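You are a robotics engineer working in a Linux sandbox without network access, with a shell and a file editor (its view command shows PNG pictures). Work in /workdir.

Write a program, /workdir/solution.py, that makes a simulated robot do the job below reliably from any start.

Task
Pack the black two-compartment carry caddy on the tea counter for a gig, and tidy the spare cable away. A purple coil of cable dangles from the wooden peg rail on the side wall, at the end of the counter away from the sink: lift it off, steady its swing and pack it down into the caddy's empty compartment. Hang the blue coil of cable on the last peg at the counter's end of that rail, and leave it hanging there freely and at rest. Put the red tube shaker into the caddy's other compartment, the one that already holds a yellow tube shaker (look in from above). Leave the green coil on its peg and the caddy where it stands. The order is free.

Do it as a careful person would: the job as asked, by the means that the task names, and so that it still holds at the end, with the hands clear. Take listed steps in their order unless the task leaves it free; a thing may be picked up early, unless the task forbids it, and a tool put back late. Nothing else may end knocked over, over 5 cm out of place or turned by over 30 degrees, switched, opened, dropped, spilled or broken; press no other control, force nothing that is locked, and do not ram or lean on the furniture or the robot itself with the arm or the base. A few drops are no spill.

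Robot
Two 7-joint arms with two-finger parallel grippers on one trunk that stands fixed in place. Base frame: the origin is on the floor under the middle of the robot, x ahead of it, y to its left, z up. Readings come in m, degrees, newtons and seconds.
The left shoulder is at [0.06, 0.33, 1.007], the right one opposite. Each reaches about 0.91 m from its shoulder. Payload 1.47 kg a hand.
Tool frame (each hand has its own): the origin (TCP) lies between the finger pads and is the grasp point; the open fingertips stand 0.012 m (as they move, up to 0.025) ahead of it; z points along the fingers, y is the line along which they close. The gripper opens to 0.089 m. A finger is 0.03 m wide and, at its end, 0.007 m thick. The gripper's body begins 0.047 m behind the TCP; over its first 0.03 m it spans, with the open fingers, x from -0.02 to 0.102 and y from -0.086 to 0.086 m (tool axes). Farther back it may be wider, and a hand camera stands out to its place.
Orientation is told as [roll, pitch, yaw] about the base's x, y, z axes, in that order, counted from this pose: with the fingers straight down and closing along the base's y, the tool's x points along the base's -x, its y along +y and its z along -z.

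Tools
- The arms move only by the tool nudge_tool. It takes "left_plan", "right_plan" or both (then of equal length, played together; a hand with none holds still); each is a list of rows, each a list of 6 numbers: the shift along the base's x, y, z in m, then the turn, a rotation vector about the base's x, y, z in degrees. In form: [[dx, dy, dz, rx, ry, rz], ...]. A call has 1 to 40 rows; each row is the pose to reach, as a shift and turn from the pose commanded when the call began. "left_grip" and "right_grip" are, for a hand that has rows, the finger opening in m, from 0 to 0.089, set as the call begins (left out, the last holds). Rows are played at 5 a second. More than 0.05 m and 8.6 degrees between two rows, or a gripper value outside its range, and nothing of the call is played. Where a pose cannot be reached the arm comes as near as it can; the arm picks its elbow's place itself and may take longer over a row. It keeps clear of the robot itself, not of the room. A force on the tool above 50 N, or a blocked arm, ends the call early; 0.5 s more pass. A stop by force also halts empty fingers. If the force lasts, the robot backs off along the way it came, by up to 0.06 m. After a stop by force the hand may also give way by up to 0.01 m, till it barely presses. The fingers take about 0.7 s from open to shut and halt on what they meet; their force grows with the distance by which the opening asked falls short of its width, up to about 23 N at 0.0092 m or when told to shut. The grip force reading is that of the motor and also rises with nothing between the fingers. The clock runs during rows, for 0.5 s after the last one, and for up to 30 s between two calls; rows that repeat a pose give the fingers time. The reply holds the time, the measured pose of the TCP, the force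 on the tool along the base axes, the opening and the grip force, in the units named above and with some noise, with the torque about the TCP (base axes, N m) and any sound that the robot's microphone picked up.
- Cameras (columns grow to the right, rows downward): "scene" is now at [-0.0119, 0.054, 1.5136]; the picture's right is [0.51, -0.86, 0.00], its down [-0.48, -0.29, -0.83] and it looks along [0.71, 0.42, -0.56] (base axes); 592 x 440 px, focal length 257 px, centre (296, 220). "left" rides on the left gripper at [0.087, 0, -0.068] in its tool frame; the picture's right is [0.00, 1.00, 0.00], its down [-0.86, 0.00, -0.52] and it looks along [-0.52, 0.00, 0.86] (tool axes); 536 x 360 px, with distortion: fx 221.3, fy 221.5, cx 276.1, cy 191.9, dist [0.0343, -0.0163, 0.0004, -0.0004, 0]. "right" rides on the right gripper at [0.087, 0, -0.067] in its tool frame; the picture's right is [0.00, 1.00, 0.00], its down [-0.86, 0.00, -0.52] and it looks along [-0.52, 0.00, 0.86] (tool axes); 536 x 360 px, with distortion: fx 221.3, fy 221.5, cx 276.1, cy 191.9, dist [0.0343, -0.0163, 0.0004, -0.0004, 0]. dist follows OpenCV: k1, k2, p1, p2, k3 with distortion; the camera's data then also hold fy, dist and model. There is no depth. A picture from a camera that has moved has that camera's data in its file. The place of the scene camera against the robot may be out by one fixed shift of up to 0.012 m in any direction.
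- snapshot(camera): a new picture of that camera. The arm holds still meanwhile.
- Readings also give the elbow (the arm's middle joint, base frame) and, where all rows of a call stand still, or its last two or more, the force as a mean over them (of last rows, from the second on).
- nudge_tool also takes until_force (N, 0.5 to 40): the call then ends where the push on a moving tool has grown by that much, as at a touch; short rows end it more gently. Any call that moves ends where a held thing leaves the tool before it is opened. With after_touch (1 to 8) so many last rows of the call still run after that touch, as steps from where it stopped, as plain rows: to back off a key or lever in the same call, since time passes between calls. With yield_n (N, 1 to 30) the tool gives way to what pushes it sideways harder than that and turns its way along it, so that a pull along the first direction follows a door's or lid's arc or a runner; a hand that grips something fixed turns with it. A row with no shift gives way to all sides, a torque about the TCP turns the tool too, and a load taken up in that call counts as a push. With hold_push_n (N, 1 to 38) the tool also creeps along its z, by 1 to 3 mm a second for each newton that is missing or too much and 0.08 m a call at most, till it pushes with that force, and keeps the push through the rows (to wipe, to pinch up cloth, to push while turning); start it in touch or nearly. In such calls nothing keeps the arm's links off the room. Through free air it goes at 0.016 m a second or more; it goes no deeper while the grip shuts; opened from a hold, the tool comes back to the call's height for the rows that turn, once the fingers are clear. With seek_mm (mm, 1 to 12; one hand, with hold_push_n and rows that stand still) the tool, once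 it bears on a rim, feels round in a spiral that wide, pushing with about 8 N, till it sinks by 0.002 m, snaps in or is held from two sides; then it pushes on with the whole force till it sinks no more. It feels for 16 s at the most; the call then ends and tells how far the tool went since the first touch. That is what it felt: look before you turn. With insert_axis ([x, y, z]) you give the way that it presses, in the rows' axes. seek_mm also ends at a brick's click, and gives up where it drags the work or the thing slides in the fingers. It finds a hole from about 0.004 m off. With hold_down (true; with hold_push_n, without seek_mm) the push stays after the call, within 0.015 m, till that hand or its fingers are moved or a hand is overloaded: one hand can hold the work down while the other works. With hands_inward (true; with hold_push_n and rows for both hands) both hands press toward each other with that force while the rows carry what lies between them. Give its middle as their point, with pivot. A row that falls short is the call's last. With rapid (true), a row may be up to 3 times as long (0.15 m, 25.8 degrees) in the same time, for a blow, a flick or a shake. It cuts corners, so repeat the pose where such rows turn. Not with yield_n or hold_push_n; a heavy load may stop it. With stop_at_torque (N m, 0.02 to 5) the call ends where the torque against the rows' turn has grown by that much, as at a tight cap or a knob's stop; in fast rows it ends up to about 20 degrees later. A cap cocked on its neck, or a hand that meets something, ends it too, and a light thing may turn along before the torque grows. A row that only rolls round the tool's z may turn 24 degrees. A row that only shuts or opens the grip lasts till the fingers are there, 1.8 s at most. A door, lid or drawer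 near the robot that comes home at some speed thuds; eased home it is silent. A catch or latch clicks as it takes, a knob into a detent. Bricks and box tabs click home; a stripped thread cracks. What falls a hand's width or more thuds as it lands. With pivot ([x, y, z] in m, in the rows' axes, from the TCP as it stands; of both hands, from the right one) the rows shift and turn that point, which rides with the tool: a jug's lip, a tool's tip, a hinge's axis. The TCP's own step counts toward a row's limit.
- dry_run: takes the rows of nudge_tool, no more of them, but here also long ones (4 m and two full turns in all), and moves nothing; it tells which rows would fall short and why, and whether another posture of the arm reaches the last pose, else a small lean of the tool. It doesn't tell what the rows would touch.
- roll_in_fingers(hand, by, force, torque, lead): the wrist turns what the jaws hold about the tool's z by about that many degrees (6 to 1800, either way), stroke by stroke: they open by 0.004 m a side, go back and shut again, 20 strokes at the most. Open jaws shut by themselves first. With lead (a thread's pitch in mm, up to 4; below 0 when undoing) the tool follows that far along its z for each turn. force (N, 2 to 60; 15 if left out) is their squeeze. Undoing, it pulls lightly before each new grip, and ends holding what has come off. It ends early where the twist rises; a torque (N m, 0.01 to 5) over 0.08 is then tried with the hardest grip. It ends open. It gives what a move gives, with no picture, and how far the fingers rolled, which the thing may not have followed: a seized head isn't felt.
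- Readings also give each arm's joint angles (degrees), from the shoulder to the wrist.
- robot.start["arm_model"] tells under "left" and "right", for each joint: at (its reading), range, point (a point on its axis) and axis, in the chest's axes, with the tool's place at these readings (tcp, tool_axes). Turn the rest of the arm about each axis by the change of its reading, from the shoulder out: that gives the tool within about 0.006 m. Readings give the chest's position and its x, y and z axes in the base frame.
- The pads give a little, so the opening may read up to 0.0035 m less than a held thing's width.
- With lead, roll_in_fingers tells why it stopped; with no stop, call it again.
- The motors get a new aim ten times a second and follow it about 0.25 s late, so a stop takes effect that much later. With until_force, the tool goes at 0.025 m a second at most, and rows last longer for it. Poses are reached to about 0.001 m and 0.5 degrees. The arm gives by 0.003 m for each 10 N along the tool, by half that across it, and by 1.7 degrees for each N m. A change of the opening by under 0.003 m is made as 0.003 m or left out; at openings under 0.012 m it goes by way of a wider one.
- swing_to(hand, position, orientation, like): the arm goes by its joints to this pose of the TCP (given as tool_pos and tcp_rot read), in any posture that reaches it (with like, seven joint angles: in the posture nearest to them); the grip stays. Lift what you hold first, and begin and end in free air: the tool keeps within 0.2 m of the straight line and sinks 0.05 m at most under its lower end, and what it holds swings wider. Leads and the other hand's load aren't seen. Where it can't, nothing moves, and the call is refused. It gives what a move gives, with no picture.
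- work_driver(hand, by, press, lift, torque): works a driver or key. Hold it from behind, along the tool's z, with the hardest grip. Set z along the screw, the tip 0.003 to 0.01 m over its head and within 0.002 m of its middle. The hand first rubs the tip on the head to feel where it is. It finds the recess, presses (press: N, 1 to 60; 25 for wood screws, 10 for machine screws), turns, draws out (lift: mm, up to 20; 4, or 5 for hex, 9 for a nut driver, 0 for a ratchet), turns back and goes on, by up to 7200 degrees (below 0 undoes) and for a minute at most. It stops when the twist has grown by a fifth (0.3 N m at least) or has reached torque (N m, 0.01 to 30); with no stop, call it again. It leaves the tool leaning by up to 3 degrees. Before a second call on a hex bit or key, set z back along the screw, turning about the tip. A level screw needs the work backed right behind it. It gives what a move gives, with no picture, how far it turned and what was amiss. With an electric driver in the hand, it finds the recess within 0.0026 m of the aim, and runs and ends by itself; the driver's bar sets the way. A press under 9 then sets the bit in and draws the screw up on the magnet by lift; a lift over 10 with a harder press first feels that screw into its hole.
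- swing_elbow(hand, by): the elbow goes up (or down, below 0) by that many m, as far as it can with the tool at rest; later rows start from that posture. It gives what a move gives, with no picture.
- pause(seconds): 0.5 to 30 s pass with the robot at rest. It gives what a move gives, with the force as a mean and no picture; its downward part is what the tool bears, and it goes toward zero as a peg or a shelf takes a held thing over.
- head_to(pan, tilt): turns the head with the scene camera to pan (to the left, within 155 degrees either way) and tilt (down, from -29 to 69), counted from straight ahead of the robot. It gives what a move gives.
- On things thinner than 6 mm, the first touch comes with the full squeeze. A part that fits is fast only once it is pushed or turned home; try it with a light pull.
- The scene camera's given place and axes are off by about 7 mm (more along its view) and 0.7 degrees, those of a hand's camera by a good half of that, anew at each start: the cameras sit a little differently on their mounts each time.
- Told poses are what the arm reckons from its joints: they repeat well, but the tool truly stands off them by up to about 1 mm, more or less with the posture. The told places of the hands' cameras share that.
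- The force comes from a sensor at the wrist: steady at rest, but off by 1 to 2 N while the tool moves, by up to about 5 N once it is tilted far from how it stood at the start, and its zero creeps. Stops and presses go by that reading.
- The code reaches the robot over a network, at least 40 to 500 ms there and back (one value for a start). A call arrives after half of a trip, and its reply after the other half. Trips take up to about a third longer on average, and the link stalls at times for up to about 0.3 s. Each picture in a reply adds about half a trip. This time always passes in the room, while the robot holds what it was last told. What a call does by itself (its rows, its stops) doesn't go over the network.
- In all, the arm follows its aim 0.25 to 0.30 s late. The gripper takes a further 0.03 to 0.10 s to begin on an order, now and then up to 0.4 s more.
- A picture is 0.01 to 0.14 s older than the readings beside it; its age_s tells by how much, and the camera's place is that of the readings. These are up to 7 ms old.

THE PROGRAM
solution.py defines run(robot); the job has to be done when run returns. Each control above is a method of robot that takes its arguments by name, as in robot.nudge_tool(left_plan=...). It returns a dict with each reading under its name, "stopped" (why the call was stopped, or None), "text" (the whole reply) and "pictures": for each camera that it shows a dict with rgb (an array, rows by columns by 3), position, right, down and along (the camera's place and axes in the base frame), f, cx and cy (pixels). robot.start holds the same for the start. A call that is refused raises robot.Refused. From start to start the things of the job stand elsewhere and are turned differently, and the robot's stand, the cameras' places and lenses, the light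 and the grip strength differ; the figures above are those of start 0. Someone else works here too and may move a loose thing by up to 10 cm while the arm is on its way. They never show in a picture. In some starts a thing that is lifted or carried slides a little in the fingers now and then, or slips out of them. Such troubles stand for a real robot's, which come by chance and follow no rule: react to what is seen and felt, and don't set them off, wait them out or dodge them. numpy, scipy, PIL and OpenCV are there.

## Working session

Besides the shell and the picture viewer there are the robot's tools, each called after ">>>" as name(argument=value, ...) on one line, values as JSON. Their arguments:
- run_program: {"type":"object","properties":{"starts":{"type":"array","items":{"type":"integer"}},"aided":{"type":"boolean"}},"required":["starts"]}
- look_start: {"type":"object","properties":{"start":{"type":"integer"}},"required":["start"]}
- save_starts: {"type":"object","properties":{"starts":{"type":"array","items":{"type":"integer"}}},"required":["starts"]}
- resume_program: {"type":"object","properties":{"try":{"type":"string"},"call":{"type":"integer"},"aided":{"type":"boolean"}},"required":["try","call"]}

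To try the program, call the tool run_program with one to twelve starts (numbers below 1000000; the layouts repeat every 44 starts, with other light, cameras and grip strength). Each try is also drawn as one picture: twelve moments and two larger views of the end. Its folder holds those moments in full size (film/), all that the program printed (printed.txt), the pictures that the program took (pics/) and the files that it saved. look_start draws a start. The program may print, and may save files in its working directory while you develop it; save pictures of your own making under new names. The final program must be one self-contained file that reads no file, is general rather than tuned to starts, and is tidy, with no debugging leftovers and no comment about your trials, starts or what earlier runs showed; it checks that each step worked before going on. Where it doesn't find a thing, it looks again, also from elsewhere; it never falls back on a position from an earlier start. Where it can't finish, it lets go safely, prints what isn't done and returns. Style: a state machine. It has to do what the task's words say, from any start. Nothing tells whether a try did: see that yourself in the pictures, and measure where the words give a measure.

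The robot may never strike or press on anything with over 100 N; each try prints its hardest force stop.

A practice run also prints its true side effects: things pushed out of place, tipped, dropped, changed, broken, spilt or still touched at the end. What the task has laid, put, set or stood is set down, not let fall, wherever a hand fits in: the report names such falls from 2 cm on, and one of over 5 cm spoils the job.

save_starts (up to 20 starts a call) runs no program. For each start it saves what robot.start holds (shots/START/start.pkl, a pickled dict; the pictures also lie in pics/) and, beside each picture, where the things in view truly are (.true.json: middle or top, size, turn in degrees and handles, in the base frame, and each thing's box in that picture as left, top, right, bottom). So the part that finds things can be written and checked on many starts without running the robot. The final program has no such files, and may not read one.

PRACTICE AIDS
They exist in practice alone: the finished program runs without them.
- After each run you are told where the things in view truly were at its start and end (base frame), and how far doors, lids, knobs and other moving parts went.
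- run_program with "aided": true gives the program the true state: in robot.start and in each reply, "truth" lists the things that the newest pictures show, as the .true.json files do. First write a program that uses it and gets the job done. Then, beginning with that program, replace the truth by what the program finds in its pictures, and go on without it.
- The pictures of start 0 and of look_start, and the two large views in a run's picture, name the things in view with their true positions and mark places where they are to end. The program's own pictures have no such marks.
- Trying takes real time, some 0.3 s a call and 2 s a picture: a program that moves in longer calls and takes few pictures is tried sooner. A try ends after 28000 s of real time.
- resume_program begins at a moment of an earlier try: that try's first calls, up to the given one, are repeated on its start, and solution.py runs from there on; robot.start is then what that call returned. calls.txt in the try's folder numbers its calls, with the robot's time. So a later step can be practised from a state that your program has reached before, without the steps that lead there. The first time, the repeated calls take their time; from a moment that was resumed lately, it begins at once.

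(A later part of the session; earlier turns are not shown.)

View /tmp/m.png

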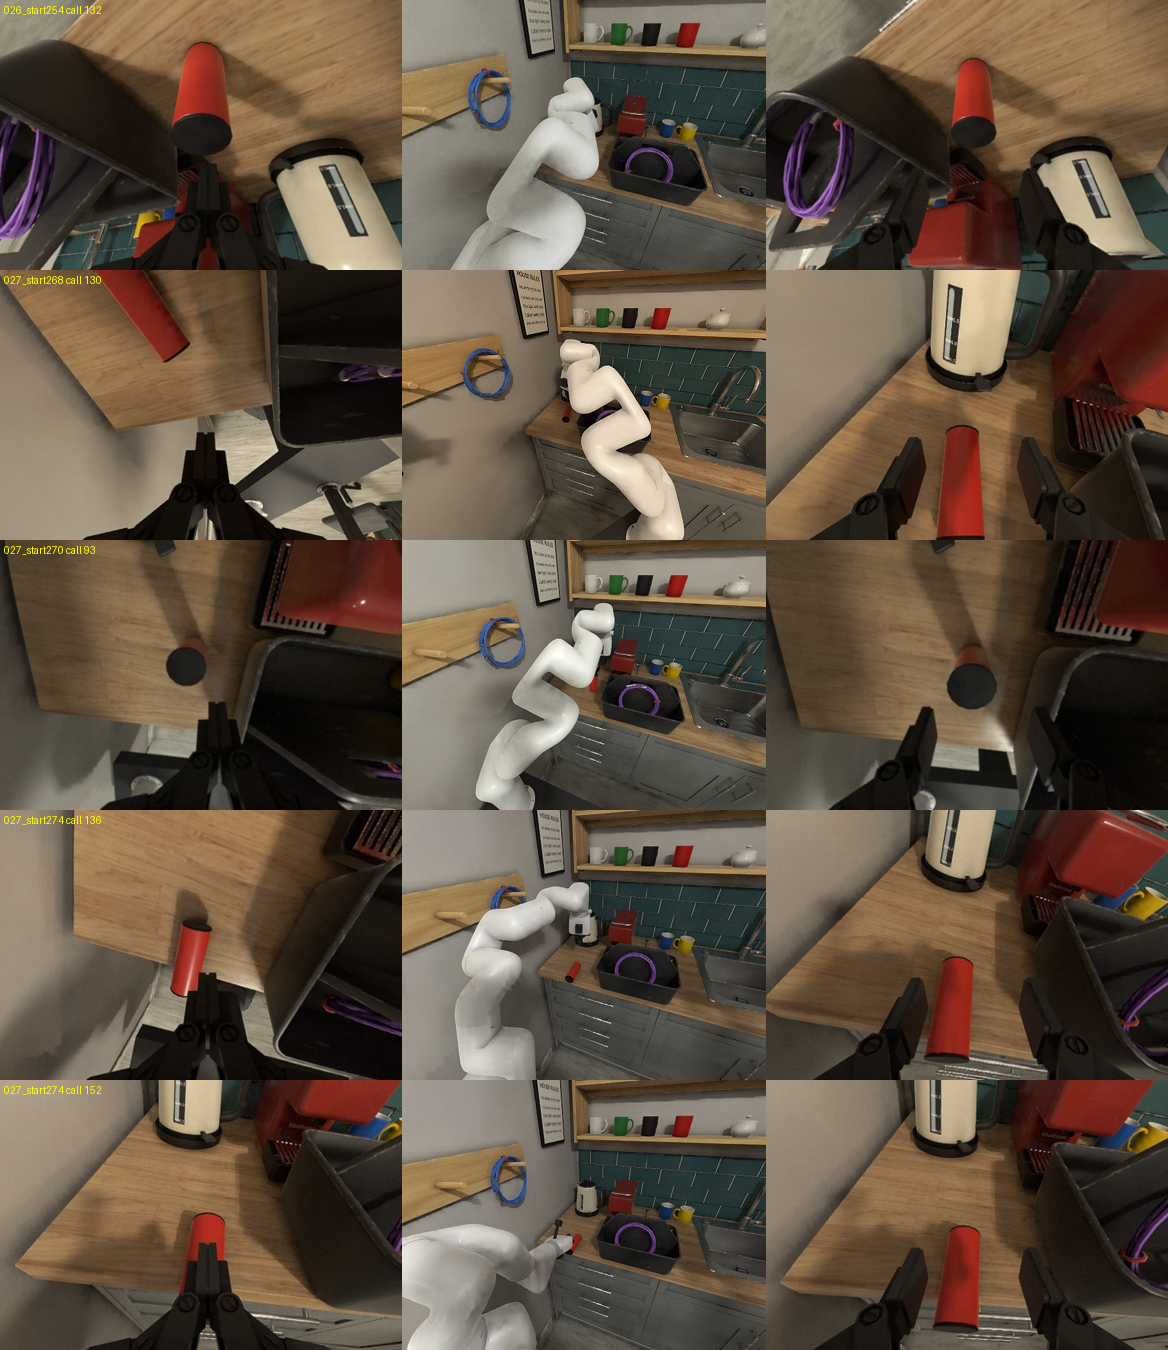

